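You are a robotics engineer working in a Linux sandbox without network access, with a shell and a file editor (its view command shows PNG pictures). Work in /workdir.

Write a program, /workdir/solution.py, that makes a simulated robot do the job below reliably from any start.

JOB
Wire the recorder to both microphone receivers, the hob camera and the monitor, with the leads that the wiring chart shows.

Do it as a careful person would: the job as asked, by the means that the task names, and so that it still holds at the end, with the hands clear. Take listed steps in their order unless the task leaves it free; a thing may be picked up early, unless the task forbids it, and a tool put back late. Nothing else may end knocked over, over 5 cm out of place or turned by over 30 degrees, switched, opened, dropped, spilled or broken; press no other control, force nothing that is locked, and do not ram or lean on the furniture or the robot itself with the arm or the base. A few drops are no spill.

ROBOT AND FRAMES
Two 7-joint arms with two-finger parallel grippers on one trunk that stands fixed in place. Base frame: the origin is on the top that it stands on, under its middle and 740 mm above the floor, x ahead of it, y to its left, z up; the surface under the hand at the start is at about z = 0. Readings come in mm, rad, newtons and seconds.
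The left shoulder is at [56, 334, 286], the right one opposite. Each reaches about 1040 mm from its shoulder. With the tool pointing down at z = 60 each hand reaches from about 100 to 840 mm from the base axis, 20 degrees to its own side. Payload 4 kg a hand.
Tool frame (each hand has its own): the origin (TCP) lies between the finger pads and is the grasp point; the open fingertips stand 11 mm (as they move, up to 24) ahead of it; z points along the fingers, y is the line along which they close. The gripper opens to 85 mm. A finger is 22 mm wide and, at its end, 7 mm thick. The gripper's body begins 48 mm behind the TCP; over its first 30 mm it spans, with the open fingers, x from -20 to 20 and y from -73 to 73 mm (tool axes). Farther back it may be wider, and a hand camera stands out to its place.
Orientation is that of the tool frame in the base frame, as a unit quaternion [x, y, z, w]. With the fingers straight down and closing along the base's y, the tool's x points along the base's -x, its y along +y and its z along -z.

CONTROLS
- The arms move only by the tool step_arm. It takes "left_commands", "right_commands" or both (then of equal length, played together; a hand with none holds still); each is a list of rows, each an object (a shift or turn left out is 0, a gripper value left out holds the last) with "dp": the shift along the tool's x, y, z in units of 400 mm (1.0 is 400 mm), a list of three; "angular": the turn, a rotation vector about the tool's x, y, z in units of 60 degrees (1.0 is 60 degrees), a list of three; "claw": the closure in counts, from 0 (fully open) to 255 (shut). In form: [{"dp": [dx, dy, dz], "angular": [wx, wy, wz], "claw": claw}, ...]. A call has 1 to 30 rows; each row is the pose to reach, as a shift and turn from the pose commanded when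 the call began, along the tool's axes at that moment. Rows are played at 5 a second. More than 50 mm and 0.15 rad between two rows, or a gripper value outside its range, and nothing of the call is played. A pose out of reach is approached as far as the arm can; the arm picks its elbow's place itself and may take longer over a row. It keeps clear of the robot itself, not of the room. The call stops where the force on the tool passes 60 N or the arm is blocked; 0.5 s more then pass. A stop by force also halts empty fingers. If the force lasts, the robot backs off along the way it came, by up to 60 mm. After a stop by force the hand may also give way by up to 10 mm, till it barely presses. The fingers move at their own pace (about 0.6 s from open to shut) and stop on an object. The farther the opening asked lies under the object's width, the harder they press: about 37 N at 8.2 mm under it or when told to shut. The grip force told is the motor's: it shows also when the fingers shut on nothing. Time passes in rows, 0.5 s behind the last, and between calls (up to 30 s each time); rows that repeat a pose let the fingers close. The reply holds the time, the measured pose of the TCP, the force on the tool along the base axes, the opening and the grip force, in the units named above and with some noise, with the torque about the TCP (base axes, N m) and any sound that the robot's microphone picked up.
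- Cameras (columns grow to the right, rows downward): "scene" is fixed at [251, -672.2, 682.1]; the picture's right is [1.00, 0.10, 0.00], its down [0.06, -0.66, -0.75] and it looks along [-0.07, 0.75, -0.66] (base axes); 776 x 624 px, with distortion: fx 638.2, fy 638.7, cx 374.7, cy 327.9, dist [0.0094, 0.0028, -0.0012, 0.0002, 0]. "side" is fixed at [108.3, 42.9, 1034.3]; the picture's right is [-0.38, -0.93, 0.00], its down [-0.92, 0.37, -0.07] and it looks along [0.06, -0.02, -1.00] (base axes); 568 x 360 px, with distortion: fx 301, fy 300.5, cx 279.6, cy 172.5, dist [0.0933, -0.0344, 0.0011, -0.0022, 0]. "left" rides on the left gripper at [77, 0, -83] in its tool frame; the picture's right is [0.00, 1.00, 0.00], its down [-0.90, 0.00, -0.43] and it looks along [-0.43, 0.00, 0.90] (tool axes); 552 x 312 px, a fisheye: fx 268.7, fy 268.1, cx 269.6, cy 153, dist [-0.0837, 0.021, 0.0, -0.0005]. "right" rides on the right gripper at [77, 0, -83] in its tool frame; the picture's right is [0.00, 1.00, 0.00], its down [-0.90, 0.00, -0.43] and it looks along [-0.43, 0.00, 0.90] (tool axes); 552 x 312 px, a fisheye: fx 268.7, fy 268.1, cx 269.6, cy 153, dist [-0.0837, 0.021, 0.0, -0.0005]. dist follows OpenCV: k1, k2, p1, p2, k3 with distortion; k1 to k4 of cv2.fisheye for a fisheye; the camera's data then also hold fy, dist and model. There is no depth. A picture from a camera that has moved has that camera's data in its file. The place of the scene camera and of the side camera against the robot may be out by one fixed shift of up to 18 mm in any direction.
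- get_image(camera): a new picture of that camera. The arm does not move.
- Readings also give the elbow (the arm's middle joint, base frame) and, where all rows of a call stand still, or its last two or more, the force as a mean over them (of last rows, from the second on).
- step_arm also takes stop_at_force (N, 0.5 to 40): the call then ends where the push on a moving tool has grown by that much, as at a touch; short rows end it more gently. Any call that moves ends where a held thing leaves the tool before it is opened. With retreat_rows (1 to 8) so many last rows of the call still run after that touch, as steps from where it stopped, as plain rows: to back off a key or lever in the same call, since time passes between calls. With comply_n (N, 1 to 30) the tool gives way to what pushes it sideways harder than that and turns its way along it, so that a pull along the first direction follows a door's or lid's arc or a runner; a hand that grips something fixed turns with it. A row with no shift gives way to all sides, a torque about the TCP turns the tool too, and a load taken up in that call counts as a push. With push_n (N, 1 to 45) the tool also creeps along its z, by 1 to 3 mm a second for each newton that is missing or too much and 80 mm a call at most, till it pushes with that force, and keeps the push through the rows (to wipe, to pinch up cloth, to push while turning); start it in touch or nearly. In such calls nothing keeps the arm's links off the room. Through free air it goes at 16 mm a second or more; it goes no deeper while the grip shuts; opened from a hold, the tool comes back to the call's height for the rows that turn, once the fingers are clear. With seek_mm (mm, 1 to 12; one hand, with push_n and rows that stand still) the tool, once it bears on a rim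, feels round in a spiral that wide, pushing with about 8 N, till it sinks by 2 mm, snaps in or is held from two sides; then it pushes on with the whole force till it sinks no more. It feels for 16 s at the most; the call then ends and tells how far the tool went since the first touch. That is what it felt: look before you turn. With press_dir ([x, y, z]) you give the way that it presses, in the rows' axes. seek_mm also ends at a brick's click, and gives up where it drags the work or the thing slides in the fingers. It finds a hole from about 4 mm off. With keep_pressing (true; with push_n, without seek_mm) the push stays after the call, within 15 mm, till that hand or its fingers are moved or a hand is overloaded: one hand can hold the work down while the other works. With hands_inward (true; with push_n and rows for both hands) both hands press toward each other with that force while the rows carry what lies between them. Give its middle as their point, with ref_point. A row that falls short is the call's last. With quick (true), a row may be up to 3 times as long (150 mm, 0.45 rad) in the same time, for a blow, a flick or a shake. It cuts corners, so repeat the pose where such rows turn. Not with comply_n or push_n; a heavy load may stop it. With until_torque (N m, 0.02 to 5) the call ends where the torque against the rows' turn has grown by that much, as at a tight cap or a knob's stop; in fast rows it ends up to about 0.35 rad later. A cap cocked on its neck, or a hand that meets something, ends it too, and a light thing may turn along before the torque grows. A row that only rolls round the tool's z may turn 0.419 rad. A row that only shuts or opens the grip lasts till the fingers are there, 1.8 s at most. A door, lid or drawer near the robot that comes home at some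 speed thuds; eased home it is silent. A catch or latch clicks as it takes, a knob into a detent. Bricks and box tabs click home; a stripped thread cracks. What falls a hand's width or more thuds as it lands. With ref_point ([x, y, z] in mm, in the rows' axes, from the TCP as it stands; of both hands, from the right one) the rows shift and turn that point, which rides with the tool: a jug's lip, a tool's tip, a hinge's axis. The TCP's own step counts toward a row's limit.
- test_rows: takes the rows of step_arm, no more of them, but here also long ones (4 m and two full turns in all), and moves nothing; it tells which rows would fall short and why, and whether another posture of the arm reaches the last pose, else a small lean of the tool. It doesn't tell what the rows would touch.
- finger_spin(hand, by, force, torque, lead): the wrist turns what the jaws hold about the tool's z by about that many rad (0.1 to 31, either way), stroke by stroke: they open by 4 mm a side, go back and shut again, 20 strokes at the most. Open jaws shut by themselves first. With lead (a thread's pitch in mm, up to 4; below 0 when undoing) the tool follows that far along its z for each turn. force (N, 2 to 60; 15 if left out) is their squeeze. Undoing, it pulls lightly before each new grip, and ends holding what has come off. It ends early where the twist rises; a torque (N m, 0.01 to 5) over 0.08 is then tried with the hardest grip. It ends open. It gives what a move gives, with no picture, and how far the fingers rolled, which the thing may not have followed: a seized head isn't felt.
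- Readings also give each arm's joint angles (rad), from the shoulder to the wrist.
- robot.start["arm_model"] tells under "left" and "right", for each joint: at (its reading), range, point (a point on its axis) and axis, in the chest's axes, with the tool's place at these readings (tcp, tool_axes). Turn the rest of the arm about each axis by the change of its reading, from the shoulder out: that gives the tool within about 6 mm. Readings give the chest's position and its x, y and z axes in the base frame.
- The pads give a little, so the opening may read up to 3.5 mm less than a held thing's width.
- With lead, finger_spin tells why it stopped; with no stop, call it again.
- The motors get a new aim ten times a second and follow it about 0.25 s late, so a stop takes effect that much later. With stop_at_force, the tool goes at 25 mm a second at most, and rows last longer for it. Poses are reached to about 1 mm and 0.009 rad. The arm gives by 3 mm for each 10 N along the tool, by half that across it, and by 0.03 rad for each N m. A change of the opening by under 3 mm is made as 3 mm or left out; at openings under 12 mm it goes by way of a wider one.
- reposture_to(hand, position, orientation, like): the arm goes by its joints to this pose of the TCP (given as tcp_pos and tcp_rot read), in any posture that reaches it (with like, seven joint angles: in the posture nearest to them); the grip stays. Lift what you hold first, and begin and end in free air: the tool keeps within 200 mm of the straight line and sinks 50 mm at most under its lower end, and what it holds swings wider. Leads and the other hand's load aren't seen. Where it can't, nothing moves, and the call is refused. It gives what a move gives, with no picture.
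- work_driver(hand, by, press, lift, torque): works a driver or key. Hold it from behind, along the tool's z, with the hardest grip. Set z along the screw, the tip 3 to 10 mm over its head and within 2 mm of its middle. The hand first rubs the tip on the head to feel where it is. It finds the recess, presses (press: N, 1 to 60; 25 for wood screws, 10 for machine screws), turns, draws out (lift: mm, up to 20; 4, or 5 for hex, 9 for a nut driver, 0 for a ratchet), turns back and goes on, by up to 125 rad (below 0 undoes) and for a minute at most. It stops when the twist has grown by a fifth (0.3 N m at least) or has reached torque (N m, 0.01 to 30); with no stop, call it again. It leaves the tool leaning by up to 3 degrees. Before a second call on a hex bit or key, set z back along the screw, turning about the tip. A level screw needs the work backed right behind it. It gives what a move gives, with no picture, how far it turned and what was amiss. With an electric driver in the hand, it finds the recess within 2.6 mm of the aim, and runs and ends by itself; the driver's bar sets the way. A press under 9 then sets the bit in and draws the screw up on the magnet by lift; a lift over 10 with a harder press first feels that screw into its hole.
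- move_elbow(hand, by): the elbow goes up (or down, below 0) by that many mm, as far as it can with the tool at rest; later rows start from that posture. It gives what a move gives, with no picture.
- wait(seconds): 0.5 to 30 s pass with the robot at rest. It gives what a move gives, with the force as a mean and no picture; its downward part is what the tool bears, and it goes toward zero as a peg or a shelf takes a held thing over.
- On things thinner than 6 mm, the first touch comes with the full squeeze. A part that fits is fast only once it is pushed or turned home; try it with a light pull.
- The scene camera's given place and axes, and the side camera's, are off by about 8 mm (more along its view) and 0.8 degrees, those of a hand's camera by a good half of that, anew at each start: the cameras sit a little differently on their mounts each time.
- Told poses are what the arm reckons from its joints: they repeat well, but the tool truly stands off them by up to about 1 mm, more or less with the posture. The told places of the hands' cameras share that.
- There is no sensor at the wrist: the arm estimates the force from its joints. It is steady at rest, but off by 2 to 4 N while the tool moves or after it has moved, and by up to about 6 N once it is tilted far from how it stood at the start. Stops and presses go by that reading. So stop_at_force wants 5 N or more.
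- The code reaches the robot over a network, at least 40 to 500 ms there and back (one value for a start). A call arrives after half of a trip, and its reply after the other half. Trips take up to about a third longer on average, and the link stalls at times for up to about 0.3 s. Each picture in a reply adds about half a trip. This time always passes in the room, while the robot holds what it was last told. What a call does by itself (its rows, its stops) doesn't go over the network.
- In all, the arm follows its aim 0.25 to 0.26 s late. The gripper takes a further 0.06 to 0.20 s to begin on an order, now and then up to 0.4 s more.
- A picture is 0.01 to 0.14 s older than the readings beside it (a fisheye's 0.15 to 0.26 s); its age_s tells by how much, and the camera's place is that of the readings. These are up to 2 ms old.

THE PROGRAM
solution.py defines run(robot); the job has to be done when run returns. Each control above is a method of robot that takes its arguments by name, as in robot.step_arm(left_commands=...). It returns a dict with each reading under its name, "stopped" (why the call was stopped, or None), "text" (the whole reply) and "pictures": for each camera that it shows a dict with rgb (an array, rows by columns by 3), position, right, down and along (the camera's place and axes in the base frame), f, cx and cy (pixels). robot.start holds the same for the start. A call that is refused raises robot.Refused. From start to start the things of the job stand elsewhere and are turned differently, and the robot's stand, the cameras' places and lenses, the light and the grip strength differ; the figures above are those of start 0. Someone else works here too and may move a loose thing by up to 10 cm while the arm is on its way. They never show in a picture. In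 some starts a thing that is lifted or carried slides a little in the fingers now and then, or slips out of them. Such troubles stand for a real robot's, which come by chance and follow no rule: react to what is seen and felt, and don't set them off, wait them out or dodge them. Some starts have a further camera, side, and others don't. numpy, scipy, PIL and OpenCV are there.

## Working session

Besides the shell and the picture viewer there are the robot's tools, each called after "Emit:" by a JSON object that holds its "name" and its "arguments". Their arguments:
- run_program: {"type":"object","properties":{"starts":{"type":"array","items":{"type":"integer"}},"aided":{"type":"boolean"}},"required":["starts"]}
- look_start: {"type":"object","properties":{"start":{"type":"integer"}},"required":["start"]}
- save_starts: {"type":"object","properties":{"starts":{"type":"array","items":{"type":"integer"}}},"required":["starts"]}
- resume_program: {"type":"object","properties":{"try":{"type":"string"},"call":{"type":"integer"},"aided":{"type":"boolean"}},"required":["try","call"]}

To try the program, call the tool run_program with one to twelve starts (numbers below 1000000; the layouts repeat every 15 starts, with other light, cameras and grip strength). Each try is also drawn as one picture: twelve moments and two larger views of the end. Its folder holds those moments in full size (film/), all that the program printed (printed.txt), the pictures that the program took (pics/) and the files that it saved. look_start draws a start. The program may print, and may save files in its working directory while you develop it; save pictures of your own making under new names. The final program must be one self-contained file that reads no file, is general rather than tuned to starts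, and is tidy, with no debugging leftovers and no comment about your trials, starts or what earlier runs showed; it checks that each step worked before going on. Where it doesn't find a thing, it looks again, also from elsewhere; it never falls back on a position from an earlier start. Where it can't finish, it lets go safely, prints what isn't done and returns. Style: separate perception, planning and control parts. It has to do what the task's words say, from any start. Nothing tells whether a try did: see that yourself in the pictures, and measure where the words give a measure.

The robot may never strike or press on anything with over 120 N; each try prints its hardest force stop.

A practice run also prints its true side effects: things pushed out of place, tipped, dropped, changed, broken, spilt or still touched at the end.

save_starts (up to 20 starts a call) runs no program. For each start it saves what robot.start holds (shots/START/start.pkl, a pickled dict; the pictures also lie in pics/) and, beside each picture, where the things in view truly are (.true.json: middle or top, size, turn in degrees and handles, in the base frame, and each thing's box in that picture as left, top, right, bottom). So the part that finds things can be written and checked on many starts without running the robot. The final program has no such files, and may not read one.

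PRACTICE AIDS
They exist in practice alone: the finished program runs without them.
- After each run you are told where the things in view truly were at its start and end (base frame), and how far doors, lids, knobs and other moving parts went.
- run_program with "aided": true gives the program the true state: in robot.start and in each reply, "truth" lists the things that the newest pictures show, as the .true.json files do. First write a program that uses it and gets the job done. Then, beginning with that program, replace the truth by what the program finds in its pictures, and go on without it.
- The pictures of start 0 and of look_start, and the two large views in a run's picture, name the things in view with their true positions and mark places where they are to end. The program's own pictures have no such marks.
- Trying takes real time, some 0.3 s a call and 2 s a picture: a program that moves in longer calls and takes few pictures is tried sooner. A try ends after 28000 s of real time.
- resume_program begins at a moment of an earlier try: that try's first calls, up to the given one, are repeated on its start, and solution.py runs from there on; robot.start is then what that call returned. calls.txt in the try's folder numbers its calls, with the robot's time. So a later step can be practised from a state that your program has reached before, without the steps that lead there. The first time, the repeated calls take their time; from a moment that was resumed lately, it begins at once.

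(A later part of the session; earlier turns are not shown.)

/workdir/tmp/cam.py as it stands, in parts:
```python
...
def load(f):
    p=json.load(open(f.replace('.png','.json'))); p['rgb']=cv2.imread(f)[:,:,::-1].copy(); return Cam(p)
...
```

Emit:
{"name": "run_program", "arguments": {"starts": [1]}}

```text
start 1: the program ran to its end; ended at 87 s after 21 calls; force stops 0; side effects: none; picture: runs/011_start1/film.png
truly, at the start (base frame, mm): blue lead middle [258.0, 286.0, 3.0]; blue jack plug middle [299.0, 133.0, 8.0], turned -174.0 degrees; blue jack plug middle [251.0, 128.0, 8.0], turned -174.0 degrees; red lead middle [166.0, 311.0, 3.0]; red jack plug middle [142.0, 155.0, 8.0], turned 163.0 degrees; red jack plug middle [96.0, 169.0, 8.0], turned 163.0 degrees; yellow lead middle [242.0, -130.0, 3.0]; yellow video plug middle [223.0, 16.0, 6.0], turned 17.0 degrees; yellow video plug middle [177.0, 2.0, 6.0], turned 17.0 degrees; green lead middle [204.0, -311.0, 3.0]; green video plug middle [152.0, -173.0, 6.0], turned 30.0 degrees; green video plug middle [111.0, -197.0, 6.0], turned 30.0 degrees; wiring chart middle [632.0, -51.0, 178.0], turned -89.0 degrees
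truly, at the end (base frame, mm): blue lead middle [258.0, 286.0, 3.0]; blue jack plug middle [299.0, 133.0, 8.0], turned -174.0 degrees; blue jack plug middle [251.0, 128.0, 8.0], turned -174.0 degrees; red lead middle [166.0, 311.0, 3.0]; red jack plug middle [142.0, 155.0, 8.0], turned 163.0 degrees; red jack plug middle [96.0, 169.0, 8.0], turned 163.0 degrees; yellow lead middle [242.0, -130.0, 3.0]; yellow video plug middle [223.0, 16.0, 6.0], turned 17.0 degrees; yellow video plug middle [177.0, 2.0, 6.0], turned 17.0 degrees; green lead middle [204.0, -311.0, 3.0]; green video plug middle [152.0, -173.0, 6.0], turned 30.0 degrees; green video plug middle [111.0, -197.0, 6.0], turned 30.0 degrees; wiring chart middle [632.0, -51.0, 178.0], turned -89.0 degrees
81 -103.07  235.45] [ 0.    0.   -0.    0.    0.01  0.   -0.  ]
8 50.8  [421.4, -102.3, 235.4] F [0.8, 0.0, -0.8] w 85.1 0.0 
    3.8 [ 421.36 -102.7   235.19] [ 0.  0.  0. -0.  0.  0.  0.]
9 53.1  [397.3, 49.0, 252.1] F [0.9, 0.1, -0.9] w 85.1 0.0 
    1.0 [397.57  49.26 252.15] [-0.03  0.   -0.04 -0.    0.01  0.   -0.01]
10 55.5  [444.5, 140.2, 326.4] F [-0.5, -0.5, -1.7] w 85.1 0.1 
    0.8 [443.89 139.79 325.92] [ 0.01  0.    0.01 -0.01  0.01  0.01 -0.01]
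11 57.9  [529.5, 132.2, 383.0] F [-1.0, 1.1, -2.0] w 85.1 0.0 
    0.8 [529.61 131.71 382.29] [ 0.02 -0.    0.02 -0.    0.01  0.01 -0.03]
12 60.3  [586.2, 46.0, 371.5] F [0.0, 1.5, -1.5] w 85.1 0.1 
    0.9 [585.7   46.16 371.06] [ 0.02 -0.    0.02 -0.   -0.01  0.01  0.01]
13 62.7  [552.5, -53.2, 300.6] F [1.2, 1.3, -0.9] w 85.1 0.1 
    0.6 [552.44 -53.   301.49] [ 0.02 -0.    0.03  0.   -0.01  0.01  0.01]
14 65.0  [421.3, -103.2, 235.0] F [2.2, 0.3, -0.2] w 85.1 0.1 
    0.7 [ 421.81 -103.07  235.45] [-0.    0.   -0.01  0.    0.   -0.   -0.01]
15 71.0  [-71.2, -658.0, 417.5] F [2.7, -1.2, 0.4] w 85.1 0.0 
    1.9 [ -70.82 -658.01  417.96] [ 0.25 -0.01  0.26  0.01  0.    0.    0.  ]
clock: 71.0
left_tcp_pos: [61.9, 645.1, 387.7]
left_tcp_rot: [0.977, -0.213, -0.002, -0.002]
left_wrist_force: [1.0, -1.8, -0.5]
left_torque: [0.22, 0.07, 0.05]
left_width: 85.1
left_gripper_force: 0.1
left_joint angles: [-1.168, -0.014, 0.394, 1.613, 0.009, 1.536, 1.991]
left_elbow: [53.0, 328.9, 706.9]
right_tcp_pos: [-71.2, -658.0, 417.5]
right_tcp_rot: [0.681, 0.699, -0.169, -0.137]
right_wrist_force: [2.7, -1.2, 0.4]
right_torque: [0.24, 0.19, -0.11]
right_width: 85.1
right_gripper_force: 0.0
right_joint angles: [-1.316, -0.01, 0.257, 1.609, -2.7, -1.496, 0.003]
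right_elbow: [54.0, -328.0, 707.0]
chest position: [0.1, -0.1, 285.8]
chest axes: [[1.0, 0.0, 0.0], [0.0, 1.0, 0.0], [0.0, 0.0, 1.0]]
16 84.4  [421.2, -102.1, 234.8] F [1.0, 2.1, -1.7] w 85.1 0.2 
    3.9 [ 421.37 -102.63  235.19] [-0.    0.   -0.01 -0.    0.    0.   -0.  ]
right hand would fall short: row 10, 11 (row 10: the arm would meet the robot's body; short by 11.0 mm and 0.017 rad; no clear posture reaches the last pose from here)
17 85.5  [421.1, -102.2, 234.7] F [1.0, 2.1, -1.7] w 85.1 0.2 
    0.2 [ 421.37 -102.63  235.19] [-0.    0.   -0.01 -0.    0.    0.   -0.  ]
every row is in reach
18 86.5  [421.1, -102.2, 234.8] F [1.1, 2.1, -1.7] w 85.1 0.1 
    0.2 [ 421.37 -102.63  235.19] [-0.    0.   -0.01 -0.    0.    0.   -0.  ]
every row is in reach
```

```bash
cd /workdir; head -c 3200 $(ls -d runs/*_start1 | tail -1)/printed.txt
```

```text
1 10.6  [62.3, 644.8, 387.7] F [1.7, -0.8, 0.1] w 85.1 0.0 
    2.8 [ 61.65 644.73 387.86] [ 0.34 -0.01  0.34  0.01  0.01 -0.   -0.01]
2 17.2  [61.9, 645.1, 387.7] F [0.7, -1.7, -0.4] w 85.1 0.1 
    2.0 [ 61.67 644.69 387.86] [ 0.4  -0.01  0.39  0.01  0.01 -0.   -0.01]
3 19.8  [421.4, -102.8, 234.8] F [1.6, 0.4, -0.1] w 85.1 0.1 
    1.1 [ 421.36 -102.7   235.19] [-0.02  0.   -0.03  0.    0.01  0.   -0.  ]
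4 20.7  [396.2, -67.4, 235.5] F [2.3, -1.0, 0.7] w 85.1 0.0 
    0.3 [396.57 -68.21 235.91] [-0.01  0.   -0.02 -0.    0.01  0.   -0.01]
5 23.0  [446.7, -133.5, 245.0] F [-0.6, 2.9, -1.2] w 85.1 0.0 
    0.8 [ 446.61 -133.62  245.07] [-0.03  0.   -0.03 -0.    0.01  0.    0.  ]
6 25.1  [421.8, -102.6, 234.9] F [1.8, -0.3, -0.8] w 85.1 0.1 
    0.9 [ 421.36 -102.7   235.19] [-0.02  0.   -0.02 -0.    0.01  0.   -0.01]
7 37.9  [421.9, -102.6, 235.4] F [2.0, 1.2, -0.9] w 85.1 0.1 
    3.6 [ 421.81 -103.07  235.45] [ 0.    0.   -0.    0.    0.01  0.   -0.  ]
8 50.8  [421.4, -102.3, 235.4] F [0.8, 0.0, -0.8] w 85.1 0.0 
    3.8 [ 421.36 -102.7   235.19] [ 0.  0.  0. -0.  0.  0.  0.]
9 53.1  [397.3, 49.0, 252.1] F [0.9, 0.1, -0.9] w 85.1 0.0 
    1.0 [397.57  49.26 252.15] [-0.03  0.   -0.04 -0.    0.01  0.   -0.01]
10 55.5  [444.5, 140.2, 326.4] F [-0.5, -0.5, -1.7] w 85.1 0.1 
    0.8 [443.89 139.79 325.92] [ 0.01  0.    0.01 -0.01  0.01  0.01 -0.01]
11 57.9  [529.5, 132.2, 383.0] F [-1.0, 1.1, -2.0] w 85.1 0.0 
    0.8 [529.61 131.71 382.29] [ 0.02 -0.    0.02 -0.    0.01  0.01 -0.03]
12 60.3  [586.2, 46.0, 371.5] F [0.0, 1.5, -1.5] w 85.1 0.1 
    0.9 [585.7   46.16 371.06] [ 0.02 -0.    0.02 -0.   -0.01  0.01  0.01]
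13 62.7  [552.5, -53.2, 300.6] F [1.2, 1.3, -0.9] w 85.1 0.1 
    0.6 [552.44 -53.   301.49] [ 0.02 -0.    0.03  0.   -0.01  0.01  0.01]
14 65.0  [421.3, -103.2, 235.0] F [2.2, 0.3, -0.2] w 85.1 0.1 
    0.7 [ 421.81 -103.07  235.45] [-0.    0.   -0.01  0.    0.   -0.   -0.01]
15 71.0  [-71.2, -658.0, 417.5] F [2.7, -1.2, 0.4] w 85.1 0.0 
    1.9 [ -70.82 -658.01  417.96] [ 0.25 -0.01  0.26  0.01  0.    0.    0.  ]
clock: 71.0
left_tcp_pos: [61.9, 645.1, 387.7]
left_tcp_rot: [0.977, -0.213, -0.002, -0.002]
left_wrist_force: [1.0, -1.8, -0.5]
left_torque: [0.22, 0.07, 0.05]
left_width: 85.1
left_gripper_force: 0.1
left_joint angles: [-1.168, -0.014, 0.394, 1.613, 0.009, 1.536, 1.991]
left_elbow: [53.0, 328.9, 706.9]
right_tcp_pos: [-71.2, -658.0, 417.5]
right_tcp_rot: [0.681, 0.699, -0.169, -0.137]
right_wrist_force: [2.7, -1.2, 0.4]
right_torque: [0.24, 0.19, -0.11]
right_width: 85.1
right_gripper_force: 0.0
right_joint angles: [-1.316, -0.01, 0.257, 1.609, -2.7, -1.496, 0.003]
right_elbow: [54.0, -328.0, 707.0]
chest position: [0.1, -0.1, 285.8]
chest axes: [[1.0, 0.0, 0.0], [0.0, 1.0, 0.0], [0.0, 0.0, 1.0]]
16 84.4  [421.2, -102.1, 234.8] F [1.0, 2.1, -1.7] w 85.1 0.2 
    3.9 [ 421.37 -102.63  235.19] [-0.    0.   -0.01 -0.    0.    0.   -0.  ]
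right hand would fall short: row 10, 11 (row 10: the arm would meet the robot's body; short by 11.0 mm and 0.017 rad; no clear posture reaches the last pose from here)
17 85.5  [421.1, -102.2, 234.7] F [1.0, 2.1, -1.7] w 85.1 0.2 
    0.2 [ 421.37 -102.63  235.19] [-0.    0.   -0.01 -0.  
```

```bash
cd /workdir; ls; ls tmp runs shots; cat tmp/cam.py tmp/kin.py tmp/exp.py tmp/mont.py
```

```text
pics
runs
shots
solution.py
start0
tmp
runs:
002_start8
003_start0
004_start0
005_start0
006_start7
007_start2
008_start9
010_start4
011_start1

shots:
0
1
10
11
12
13
14
15
16
17
18
19
2
20
21
22
23
24
25
26
27
28
29
3
30
31
32
33
34
4
5
6
7
8
9

tmp:
__pycache__
a.py
cam.py
exp.py
kin.py
m.py
m2.py
mont.py
scene0.png
scene1.png
scene2.png
scene3.png
side.png
t.py
v.png
import numpy as np,cv2,json,pickle
class Cam:
    def __init__(s,p):
        s.o=np.array(p['position'],float); s.R=np.array([p['right'],p['down'],p['along']],float).T
        u,_,v=np.linalg.svd(s.R); s.R=u@v
        s.f=np.array([p['f'],p.get('fy',p['f'])]); s.c=np.array([p['cx'],p['cy']]); s.d=np.array(p.get('dist',[0]*5),float); s.fish=p.get('model')=='fisheye'; s.rgb=p.get('rgb')
    def proj(s,P):
        q=(np.asarray(P,float)-s.o)@s.R
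        if s.fish:
            r=np.hypot(q[...,0],q[...,1])+1e-9; t=np.arctan2(r,q[...,2]); t2=t*t
            td=t*(1+t2*(s.d[0]+t2*(s.d[1]+t2*(s.d[2]+t2*s.d[3]))))
            return q[...,:2]*(td/r)[...,None]*s.f+s.c
        x=q[...,0]/q[...,2];y=q[...,1]/q[...,2];r2=x*x+y*y;k=1+r2*(s.d[0]+r2*(s.d[1]+r2*s.d[4]))
        return np.stack([x*k+2*s.d[2]*x*y+s.d[3]*(r2+2*x*x),y*k+s.d[2]*(r2+2*y*y)+2*s.d[3]*x*y],-1)*s.f+s.c
    def ray(s,uv):
        K=np.array([[s.f[0],0,s.c[0]],[0,s.f[1],s.c[1]],[0,0,1]]); uv=np.asarray(uv,float).reshape(-1,1,2)
        n=(cv2.fisheye.undistortPoints(uv,K,s.d[:4]) if s.fish else cv2.undistortPoints(uv,K,s.d)).reshape(-1,2)
        v=np.c_[n,np.ones(len(n))]@s.R.T
        return v/np.linalg.norm(v,axis=1,keepdims=True)
    def warp(s,o,u,v,w,h):
        j,i=np.meshgrid(np.arange(w),np.arange(h))
        m=s.proj(np.array(o,float)+j[...,None]*np.array(u,float)+i[...,None]*np.array(v,float)).astype(np.float32)
        return cv2.remap(s.rgb,m[...,0],m[...,1],cv2.INTER_CUBIC)
def load(f):
    p=json.load(open(f.replace('.png','.json'))); p['rgb']=cv2.imread(f)[:,:,::-1].copy(); return Cam(p)
def tri(cams,uvs):
    A=np.zeros((3,3));b=np.zeros(3)
    for c,uv in zip(cams,uvs):
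        d=c.ray(uv)[0];M=np.eye(3)-np.outer(d,d);A+=M;b+=M@c.o
    P=np.linalg.solve(A,b); return P,[np.round(c.proj(P)-uv,1).tolist() for c,uv in zip(cams,uvs)]
import numpy as np
from scipy.spatial.transform import Rotation as Rot
def rot(a,t):
    K=np.array([[0,-a[2],a[1]],[a[2],0,-a[0]],[-a[1],a[0],0]]);return np.eye(3)+np.sin(t)*K+(1-np.cos(t))*K@K
def down(yaw=0,tilt=0):
    return Rot.from_euler('z',yaw,degrees=True).as_matrix()@Rot.from_euler('y',-tilt,degrees=True).as_matrix()@np.diag([-1.,1,-1])
class Kin:
    def __init__(s,start,h):
        m=start['arm_model'][h];c=np.array(start['chest position']);s.P=np.array(m['point'])+c;s.A=np.array(m['axis']);s.A/=np.linalg.norm(s.A,axis=1)[:,None]
        s.q0=np.array(m['at']);s.t=np.array(m['tcp'])+c;s.R=np.array(m['tool_axes']).T;s.lim=np.array(m['range'])
    def fk(s,q):
        R=np.eye(3);t=np.zeros(3);P=[];A=[]
        for p,a,d in zip(s.P,s.A,q-s.q0):
            P.append(R@p+t);A.append(R@a);Ri=rot(a,d);t=t+R@(p-Ri@p);R=R@Ri
        return R@s.t+t,R@s.R,np.array(P),np.array(A)
    def ik(s,q,p,R,W=np.ones(7)):
        q=np.array(q,float)
        for i in range(30):
            p0,R0,P,A=s.fk(q);e=np.r_[(p-p0)/1000,Rot.from_matrix(R@R0.T).as_rotvec()]
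            if np.abs(e).max()<1e-5:break
            J=np.r_[np.cross(A,p0-P).T/1000,A.T]*W;q=q+W*(J.T@np.linalg.solve(J@J.T+1e-6*np.eye(6),e))
        return q
import numpy as np,time,pickle
from kin import *
np.set_printoptions(precision=2,suppress=True,linewidth=160)
def pose(r,h):
    return np.array(r[h+'_tcp_pos'],float), Rot.from_quat(r[h+'_tcp_rot']).as_matrix()
class A:
    def __init__(s,robot):
        s.robot=robot; s.r=robot.start; s.shots=[]; s.h='right'; s.n=0
    def rows(s,h,p,R,claw=None,step=40):
        p0,R0=pose(s.r,h); p=np.array(p,float)
        d=R0.T@(p-p0); w=Rot.from_matrix(R0.T@R).as_rotvec()
        n=max(1,int(np.ceil(max(np.linalg.norm(d)/step,np.linalg.norm(w)/0.13))))
        rows=[dict(dp=(d*k/n/400).tolist(),angular=(w*k/n/np.radians(60)).tolist()) for k in list(range(1,n+1))+[n]]
        if claw is not None:
            for x in rows: x['claw']=claw
        return rows
    def move(s,h,p,R,claw=None,step=40,**kw):
        s.h=h; print('->',np.array(p,float),end=' ')
        s.call('step_arm',**{h+'_commands':s.rows(h,p,R,claw,step)},**kw)
    def call(s,name,**kw):
        s.n+=1
        s.r=r=getattr(s.robot,name)(**kw); h=s.h
        extra={k:v for k,v in r.items() if not k.startswith(('left','right','chest')) and k not in('text','clock','stopped','pictures','truth')}
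        print(s.n,r['clock'],r['stopped'] or '',r[h+'_tcp_pos'],'F',r[h+'_wrist_force'],'w',r[h+'_width'],r[h+'_gripper_force'],extra or '')
    def look(s,c):
        s.n+=1
        r=s.robot.get_image(camera=c); r['state']={k:v for k,v in s.r.items() if k!='pictures'}
        s.shots.append(r); return r
    def save(s): pickle.dump(s.shots,open('shots.pkl','wb'))
import sys,cv2,numpy as np,os
def mont(files,cols,scale,out,gain=1.0):
    ims=[]
    for f in files:
        im=cv2.imread(f) if isinstance(f,str) else f
        im=cv2.resize(im,None,fx=scale,fy=scale,interpolation=cv2.INTER_CUBIC if scale>1 else cv2.INTER_AREA)
        im=np.clip(im*float(gain),0,255).astype(np.uint8)
        if isinstance(f,str): cv2.putText(im,os.path.basename(f)[:-4],(5,15),0,.5,(0,255,255),1)
        ims.append(im)
    H=max(i.shape[0] for i in ims);W=max(i.shape[1] for i in ims)
    ims=[cv2.copyMakeBorder(i,0,H-i.shape[0],0,W-i.shape[1],0) for i in ims]
    while len(ims)%cols: ims.append(ims[0]*0)
    cv2.imwrite(out,np.vstack([np.hstack(ims[k:k+cols]) for k in range(0,len(ims),cols)]))
if __name__=='__main__':
    mont(sys.argv[4:],int(sys.argv[1]),float(sys.argv[2]),'/workdir/tmp/v.png',float(sys.argv[3]))
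```

View /workdir/start0/pics/000_scene.png

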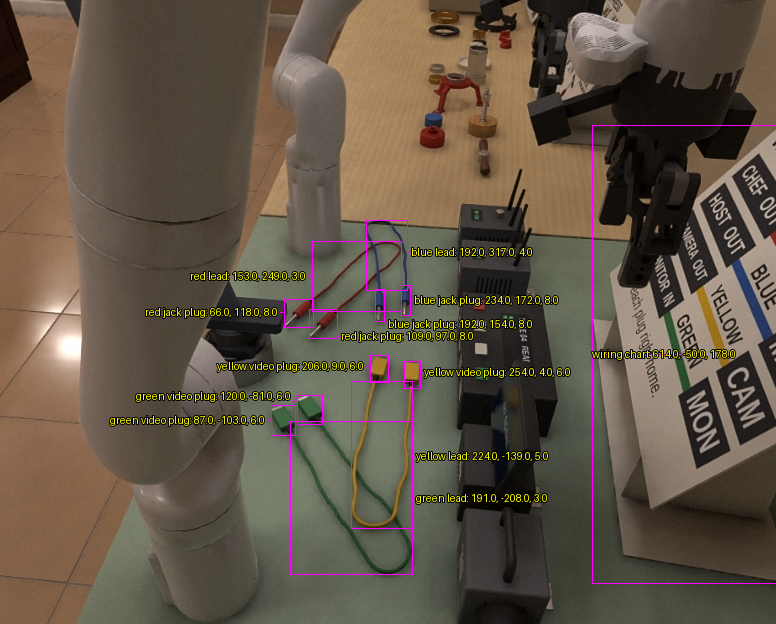

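```bash
cd /workdir; ls shots/0 shots/0/pics; cat shots/0/pics/000_scene.true.json | head -c 3000; echo; python -c "
import pickle
s=pickle.load(open('shots/0/start.pkl','rb'))
print(s.keys()); print(s['arm_model']); print(s['text'][:1500])"; for r in runs/*; do echo $r; ls $r $r/pics | head -40 | tr '\n' ' '; echo; done
```

```text
shots/0:
pics
start.pkl

shots/0/pics:
000_left.json
000_left.png
000_left.true.json
000_right.json
000_right.png
000_right.true.json
000_scene.json
000_scene.png
000_scene.true.json
000_side.json
000_side.png
000_side.true.json
{"time_s": 0.0, "things": [{"name": "blue lead", "centre": [192.0, 317.0, 4.0], "corners": [[151.0, 411.0, 3.0], [189.0, 189.0, 8.0], [233.0, 207.0, 7.0], [186.0, 420.0, 2.0]], "top_z": 8.0, "box": [366, 220, 407, 290]}, {"name": "blue jack plug", "centre": [234.0, 172.0, 8.0], "size": [15.0, 15.0, 74.0], "yaw": -178.0, "tilt": 90, "foot_top_z": [0.0, 15.0], "box": [401, 285, 410, 315]}, {"name": "blue jack plug", "centre": [192.0, 154.0, 8.0], "size": [15.0, 15.0, 74.0], "yaw": -175.0, "tilt": 89, "foot_top_z": [-1.0, 16.0], "box": [375, 289, 384, 321]}, {"name": "red lead", "centre": [153.0, 249.0, 3.0], "corners": [[81.0, 150.0, 7.0], [124.0, 129.0, 7.0], [215.0, 331.0, 2.0], [183.0, 347.0, 2.0]], "top_z": 7.0, "box": [312, 241, 401, 311]}, {"name": "red jack plug", "centre": [109.0, 97.0, 8.0], "size": [15.0, 15.0, 74.0], "yaw": 155.0, "tilt": 90, "foot_top_z": [0.0, 15.0], "box": [309, 309, 337, 338]}, {"name": "red jack plug", "centre": [66.0, 118.0, 8.0], "size": [15.0, 15.0, 74.0], "yaw": 156.0, "tilt": 90, "foot_top_z": [0.0, 15.0], "box": [284, 299, 313, 327]}, {"name": "yellow lead", "centre": [224.0, -139.0, 5.0], "corners": [[202.0, -241.0, 7.0], [242.0, -241.0, 7.0], [255.0, -20.0, 6.0], [203.0, -16.0,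 6.0]], "top_z": 7.0, "box": [351, 381, 412, 528]}, {"name": "yellow video plug", "centre": [254.0, 4.0, 6.0], "size": [21.0, 12.0, 53.0], "yaw": 0.0, "tilt": 90, "foot_top_z": [0.0, 12.0], "box": [404, 361, 420, 388]}, {"name": "yellow video plug", "centre": [206.0, 9.0, 6.0], "size": [21.0, 12.0, 53.0], "yaw": -7.0, "tilt": 90, "foot_top_z": [0.0, 12.0], "box": [370, 355, 388, 382]}, {"name": "green lead", "centre": [191.0, -208.0, 3.0], "corners": [[101.0, -123.0, 6.0], [241.0, -302.0, 2.0], [268.0, -275.0, 2.0], [135.0, -100.0, 6.0]], "top_z": 6.0, "box": [290, 421, 412, 574]}, {"name": "green video plug", "centre": [120.0, -81.0, 6.0], "size": [21.0, 12.0, 53.0], "yaw": 38.0, "tilt": 90, "foot_top_z": [0.0, 12.0], "box": [297, 395, 322, 424]}, {"name": "green video plug", "centre": [87.0, -103.0, 6.0], "size": [21.0, 12.0, 53.0], "yaw": 35.0, "tilt": 90, "foot_top_z": [0.0, 12.0], "box": [271, 405, 295, 435]}, {"name": "wiring chart", "centre": [614.0, -50.0, 178.0], "size": [420.0, 180.0, 355.0], "yaw": -94.0, "tilt": 0, "foot_top_z": [0.0, 355.0], "box": [592, 125, 782, 583]}]}
dict_keys(['stopped', 'text', 'clock', 'left_tcp_pos', 'left_tcp_rot', 'left_wrist_force', 'left_torque', 'left_width', 'left_gripper_force', 'left_joint angles', 'left_elbow', 'right_tcp_pos', 'right_tcp_rot', 'right_wrist_force', 'right_torque', 'right_width', 'right_gripper_force', 'right_joint angles', 'right_elbow', 'chest position', 'chest axes', 'pictures', 'arm_model'])
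{'left': {'at': [-0.74526, 0.48747, -1.56573, 1.61844, 0.48869, 1.52856, 2.2993], 'range': [[-3.05433, 3.05433], [-2.19911, 2.19911], [-3.05433, 3.05433], [0.03491, 2.53073], [-3.05433, 3.05433], [-2.04204, 2.04204], [-3.05433, 3.05433]], 'point': [[60.0, 330.0, -128.3], [56.4, 334.0, 0.0], [124.4, 405.4, 185.9], [192.7, 468.4, 374.8], [327.1, 309.0, 368.5], [397.3, 229.9, 363.8], [397.0, 230.1, 196.3]], 'axis': [[0.0, 0.0, -1.0], [-0.6781, 0.735, 0.0], [0.3442, 0.3176, 0.8836], [0.6459, 0.6029, -0.4683], [0.6642, -0.7462, -0.0445], [0.747, 0.6649, 0.0008], [-0.0009, 0.0022, -1.0]], 'slides': [False, False, False, False, False, False, False], 'tcp': [396.9, 230.4, 54.3], 'tool_axes': [[-1.0, 0.0011, 0.001], [0.0011, 1.0, 0.0022], [-0.0009, 0.0022, -1.0]]}, 'right': {'at': [-0.27855, 0.25569, -0.85294, 1.43239, 0.19146, 1.53851, 2.5789], 'range': [[-3.05433, 3.05433], [-2.19911, 2.19911], [-3.05433, 3.05433], [0.03491, 2.53073], [-3.05433, 3.05433], [-2.04204, 2.04204], [-3.05433, 3.05433]], 'point': [[60.0, -330.0, -128.3], [58.5, -335.2, 0.0], [107.9, -355.9, 203.6], [155.8, -365.2, 408.3], [328.5, -248.6, 403.0], [417.9, -191.8, 399.7], [417.9, -191.5, 232.2]], 'axis': [[0.0, 0.0, 1.0], [0.2749, 0.9615, 0.0], [-0.2432, 0.0695, -0.9675], [-0.5198, 0.8328, 0.1905], [-0.8447, -0.5344, 0.0314], [-0.5346, 0.8451, 0.0003], [-0.0007, -0.0008, 1.0]], 'slides': [False, False, False, False, False, False, False], 'tcp': [418.0, -191.4, 90.2], 'tool_axes': [[-1.0, -0.0013, -0.0007], [-0.0013, 1.0, 0.0008], [0.0007, 0.0008, -1.0]]}}
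clock: 0.0
left_tcp_pos: [396.7, 230.7, 340.2]
left_tcp_rot: [0.0, 1.0, 0.001, -0.001]
left_wrist_force: [0.0, 0.0, 0.0]
left_torque: [0.0, 0.0, 0.0]
left_width: 85.3
left_gripper_force: 0.1
left_joint angles: [-0.745, 0.487, -1.566, 1.618, 0.489, 1.529, 2.299]
left_elbow: [193.1, 468.0, 660.9]
right_tcp_pos: [418.2, -191.3, 376.2]
right_tcp_rot: [-0.001, 1.0, 0.0, 0.0]
right_wrist_force: [0.0, 0.0, 0.0]
right_torque: [0.0, 0.0, 0.0]
right_width: 85.3
right_gripper_force: 0.1
right_joint angles: [-0.279, 0.257, -0.853, 1.433, 0.192, 1.538, 2.58]
right_elbow: [156.0, -365.0, 694.0]
chest position: [-0.1, -0.2, 285.7]
chest axes: [[1.0, 0.0004, 0.0], [-0.0004, 1.0, 0.0], [0.0, 0.0, 1.0]]
runs/002_start8
runs/002_start8: pics  runs/002_start8/pics: 000_left.json 000_left.png 000_right.json 000_right.png 000_scene.json 000_scene.png 000_side.json 000_side.png 
runs/003_start0
runs/003_start0: calls.txt film film.png pics printed.txt solution.py  runs/003_start0/pics: 000_left.json 000_left.png 000_right.json 000_right.png 000_scene.json 000_scene.png 000_side.json 000_side.png 002_right.json 002_right.png 
runs/004_start0
runs/004_start0: calls.txt film film.png pics printed.txt shots.pkl solution.py  runs/004_start0/pics: 000_left.json 000_left.png 000_right.json 000_right.png 000_scene.json 000_scene.png 000_side.json 000_side.png 002_right.json 002_right.png 004_right.json 004_right.png 007_right.json 007_right.png 009_right.json 009_right.png 011_right.json 011_right.png 013_right.json 013_right.png 017_right.json 017_right.png 019_right.json 019_right.png 020_scene.json 020_scene.png 021_side.json 021_side.png 
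runs/005_start0
runs/005_start0: calls.txt film film.png pics printed.txt shots.pkl solution.py  runs/005_start0/pics: 000_left.json 000_left.png 000_right.json 000_right.png 000_scene.json 000_scene.png 000_side.json 000_side.png 003_right.json 003_right.png 006_right.json 006_right.png 008_right.json 008_right.png 012_right.json 012_right.png 014_right.json 014_right.png 017_right.json 017_right.png 019_right.json 019_right.png 020_scene.json 020_scene.png 021_side.json 021_side.png 023_right.json 023_right.png 025_right.json 025_right.png 
runs/006_start7
runs/006_start7: calls.txt film film.png pics printed.txt shots.pkl solution.py  runs/006_start7/pics: 000_left.json 000_left.png 000_right.json 000_right.png 000_scene.json 000_scene.png 000_side.json 000_side.png 003_scene.json 003_scene.png 004_side.json 004_side.png 006_scene.json 006_scene.png 007_side.json 007_side.png 009_scene.json 009_scene.png 010_side.json 010_side.png 012_scene.json 012_scene.png 013_side.json 013_side.png 015_right.json 015_right.png 017_right.json 017_right.png 020_right.json 020_right.png 
runs/007_start2
runs/007_start2: calls.txt film film.png pics printed.txt shots.pkl solution.py  runs/007_start2/pics: 000_left.json 000_left.png 000_right.json 000_right.png 000_scene.json 000_scene.png 000_side.json 000_side.png 003_left.json 003_left.png 006_left.json 006_left.png 008_left.json 008_left.png 010_left.json 010_left.png 014_left.json 014_left.png 018_left.json 018_left.png 021_left.json 021_left.png 023_left.json 023_left.png 025_left.json 025_left.png 032_right.json 032_right.png 034_right.json 034_right.png 
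runs/008_start9
runs/008_start9: calls.txt film film.png pics printed.txt shots.pkl solution.py  runs/008_start9/pics: 000_left.json 000_left.png 000_right.json 000_right.png 000_scene.json 000_scene.png 000_side.json 000_side.png 006_left.json 006_left.png 008_left.json 008_left.png 011_left.json 011_left.png 013_left.json 013_left.png 020_right.json 020_right.png 024_right.json 024_right.png 027_right.json 027_right.png 029_right.json 029_right.png 032_right.json 032_right.png 034_right.json 034_right.png 037_right.json 037_right.png 
runs/010_start4
runs/010_start4: calls.txt film film.png pics printed.txt shots.pkl solution.py  runs/010_start4/pics: 000_left.json 000_left.png 000_right.json 000_right.png 000_scene.json 000_scene.png 000_side.json 000_side.png 006_right.json 006_right.png 011_right.json 011_right.png 013_right.json 013_right.png 015_right.json 015_right.png 018_right.json 018_right.png 021_right.json 021_right.png 026_right.json 026_right.png 029_right.json 029_right.png 031_right.json 031_right.png 
runs/011_start1
runs/011_start1: calls.txt film film.png pics printed.txt solution.py  runs/011_start1/pics: 000_left.json 000_left.png 000_right.json 000_right.png 000_scene.json 000_scene.png 000_side.json 000_side.png 
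```

```bash
cd /workdir; python tmp/mont.py 3 1 1.5 runs/004_start0/pics/0{02,04,07,09,11,13,17,19}_right.png runs/005_start0/pics/0{03,06,08,12,14,17,19}_right.png; python - <<'E'
import json,glob
for s in range(15):
    T={}
    for f in glob.glob(f'shots/{s}/pics/*.true.json'):
        for t in json.load(open(f))['things']:
            if 'plug' in t['name']: T[(t['name'][:3],tuple(t['centre'][:2]))]=(t['yaw']+90+180)%360-180
    print(s,' '.join(f"{k[0]}({k[1][0]:.0f},{k[1][1]:.0f};{v:.0f})" for k,v in sorted(T.items())))
E
```

```text
0 blu(192,154;-85) blu(234,172;-88) gre(87,-103;125) gre(120,-81;128) red(66,118;-114) red(109,97;-115) yel(206,9;83) yel(254,4;90)
1 blu(251,128;-84) blu(299,133;-84) gre(111,-197;120) gre(152,-173;120) red(96,169;-107) red(142,155;-107) yel(177,2;107) yel(223,16;107)
2 blu(234,128;-86) blu(282,131;-86) gre(82,-129;120) gre(124,-105;120) red(95,-22;-84) red(142,-17;-84) yel(199,-64;115) yel(242,-44;115)
3 blu(254,88;-92) blu(302,86;-92) gre(113,5;62) gre(155,-17;62) red(103,146;-116) red(146,125;-116) yel(210,-148;111) yel(255,-131;111)
4 blu(211,142;-125) blu(250,114;-125) gre(126,-166;107) gre(172,-151;107) red(85,-16;-78) red(131,-7;-78) yel(224,-10;125) yel(264,17;125)
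5 blu(250,456;-116) blu(293,435;-116) gre(72,230;99) gre(120,237;99) red(89,467;-71) red(134,482;-71) yel(182,312;96) yel(230,317;96)
6 blu(237,402;-108) blu(283,387;-108) gre(121,181;101) gre(168,191;101) red(67,440;-94) red(115,436;-94) yel(244,254;111) yel(289,271;111)
7 blu(210,145;-107) blu(257,131;-107) gre(127,-133;96) gre(175,-128;96) red(133,-6;-67) red(177,13;-67) yel(255,3;105) yel(301,15;105)
8 blu(194,435;102) blu(237,446;123) gre(171,313;57) gre(211,287;57) red(94,433;-88) red(143,438;-88) yel(213,171;117) yel(256,193;117)
9 blu(229,201;-121) blu(271,176;-121) gre(181,-44;115) gre(225,-23;115) red(100,49;-52) red(138,79;-52) yel(259,-154;86) yel(307,-157;86)
10 blu(231,96;-118) blu(275,73;-118) gre(90,-111;106) gre(129,-93;110) red(116,195;-119) red(158,172;-119) yel(241,-54;76) yel(281,-84;78)
11 blu(254,381;-64) blu(297,404;-68) gre(108,143;76) gre(154,131;76) red(108,500;-103) red(154,483;-104) yel(150,302;78) yel(197,292;78)
12 blu(215,103;-118) blu(258,81;-118) gre(95,-105;102) gre(142,-95;102) red(218,-42;-52) red(256,-12;-52) yel(253,-122;110) yel(298,-106;110)
13 blu(206,73;-81) blu(256,99;-86) gre(119,-38;107) gre(165,-24;107) red(68,118;-116) red(110,98;-110) yel(215,-49;106) yel(261,-35;106)
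14 blu(245,-26;-110) blu(290,-43;-110) gre(105,-18;68) gre(150,-36;68) red(227,100;-91) red(275,99;-91) yel(244,-124;81) yel(291,-132;81)
```

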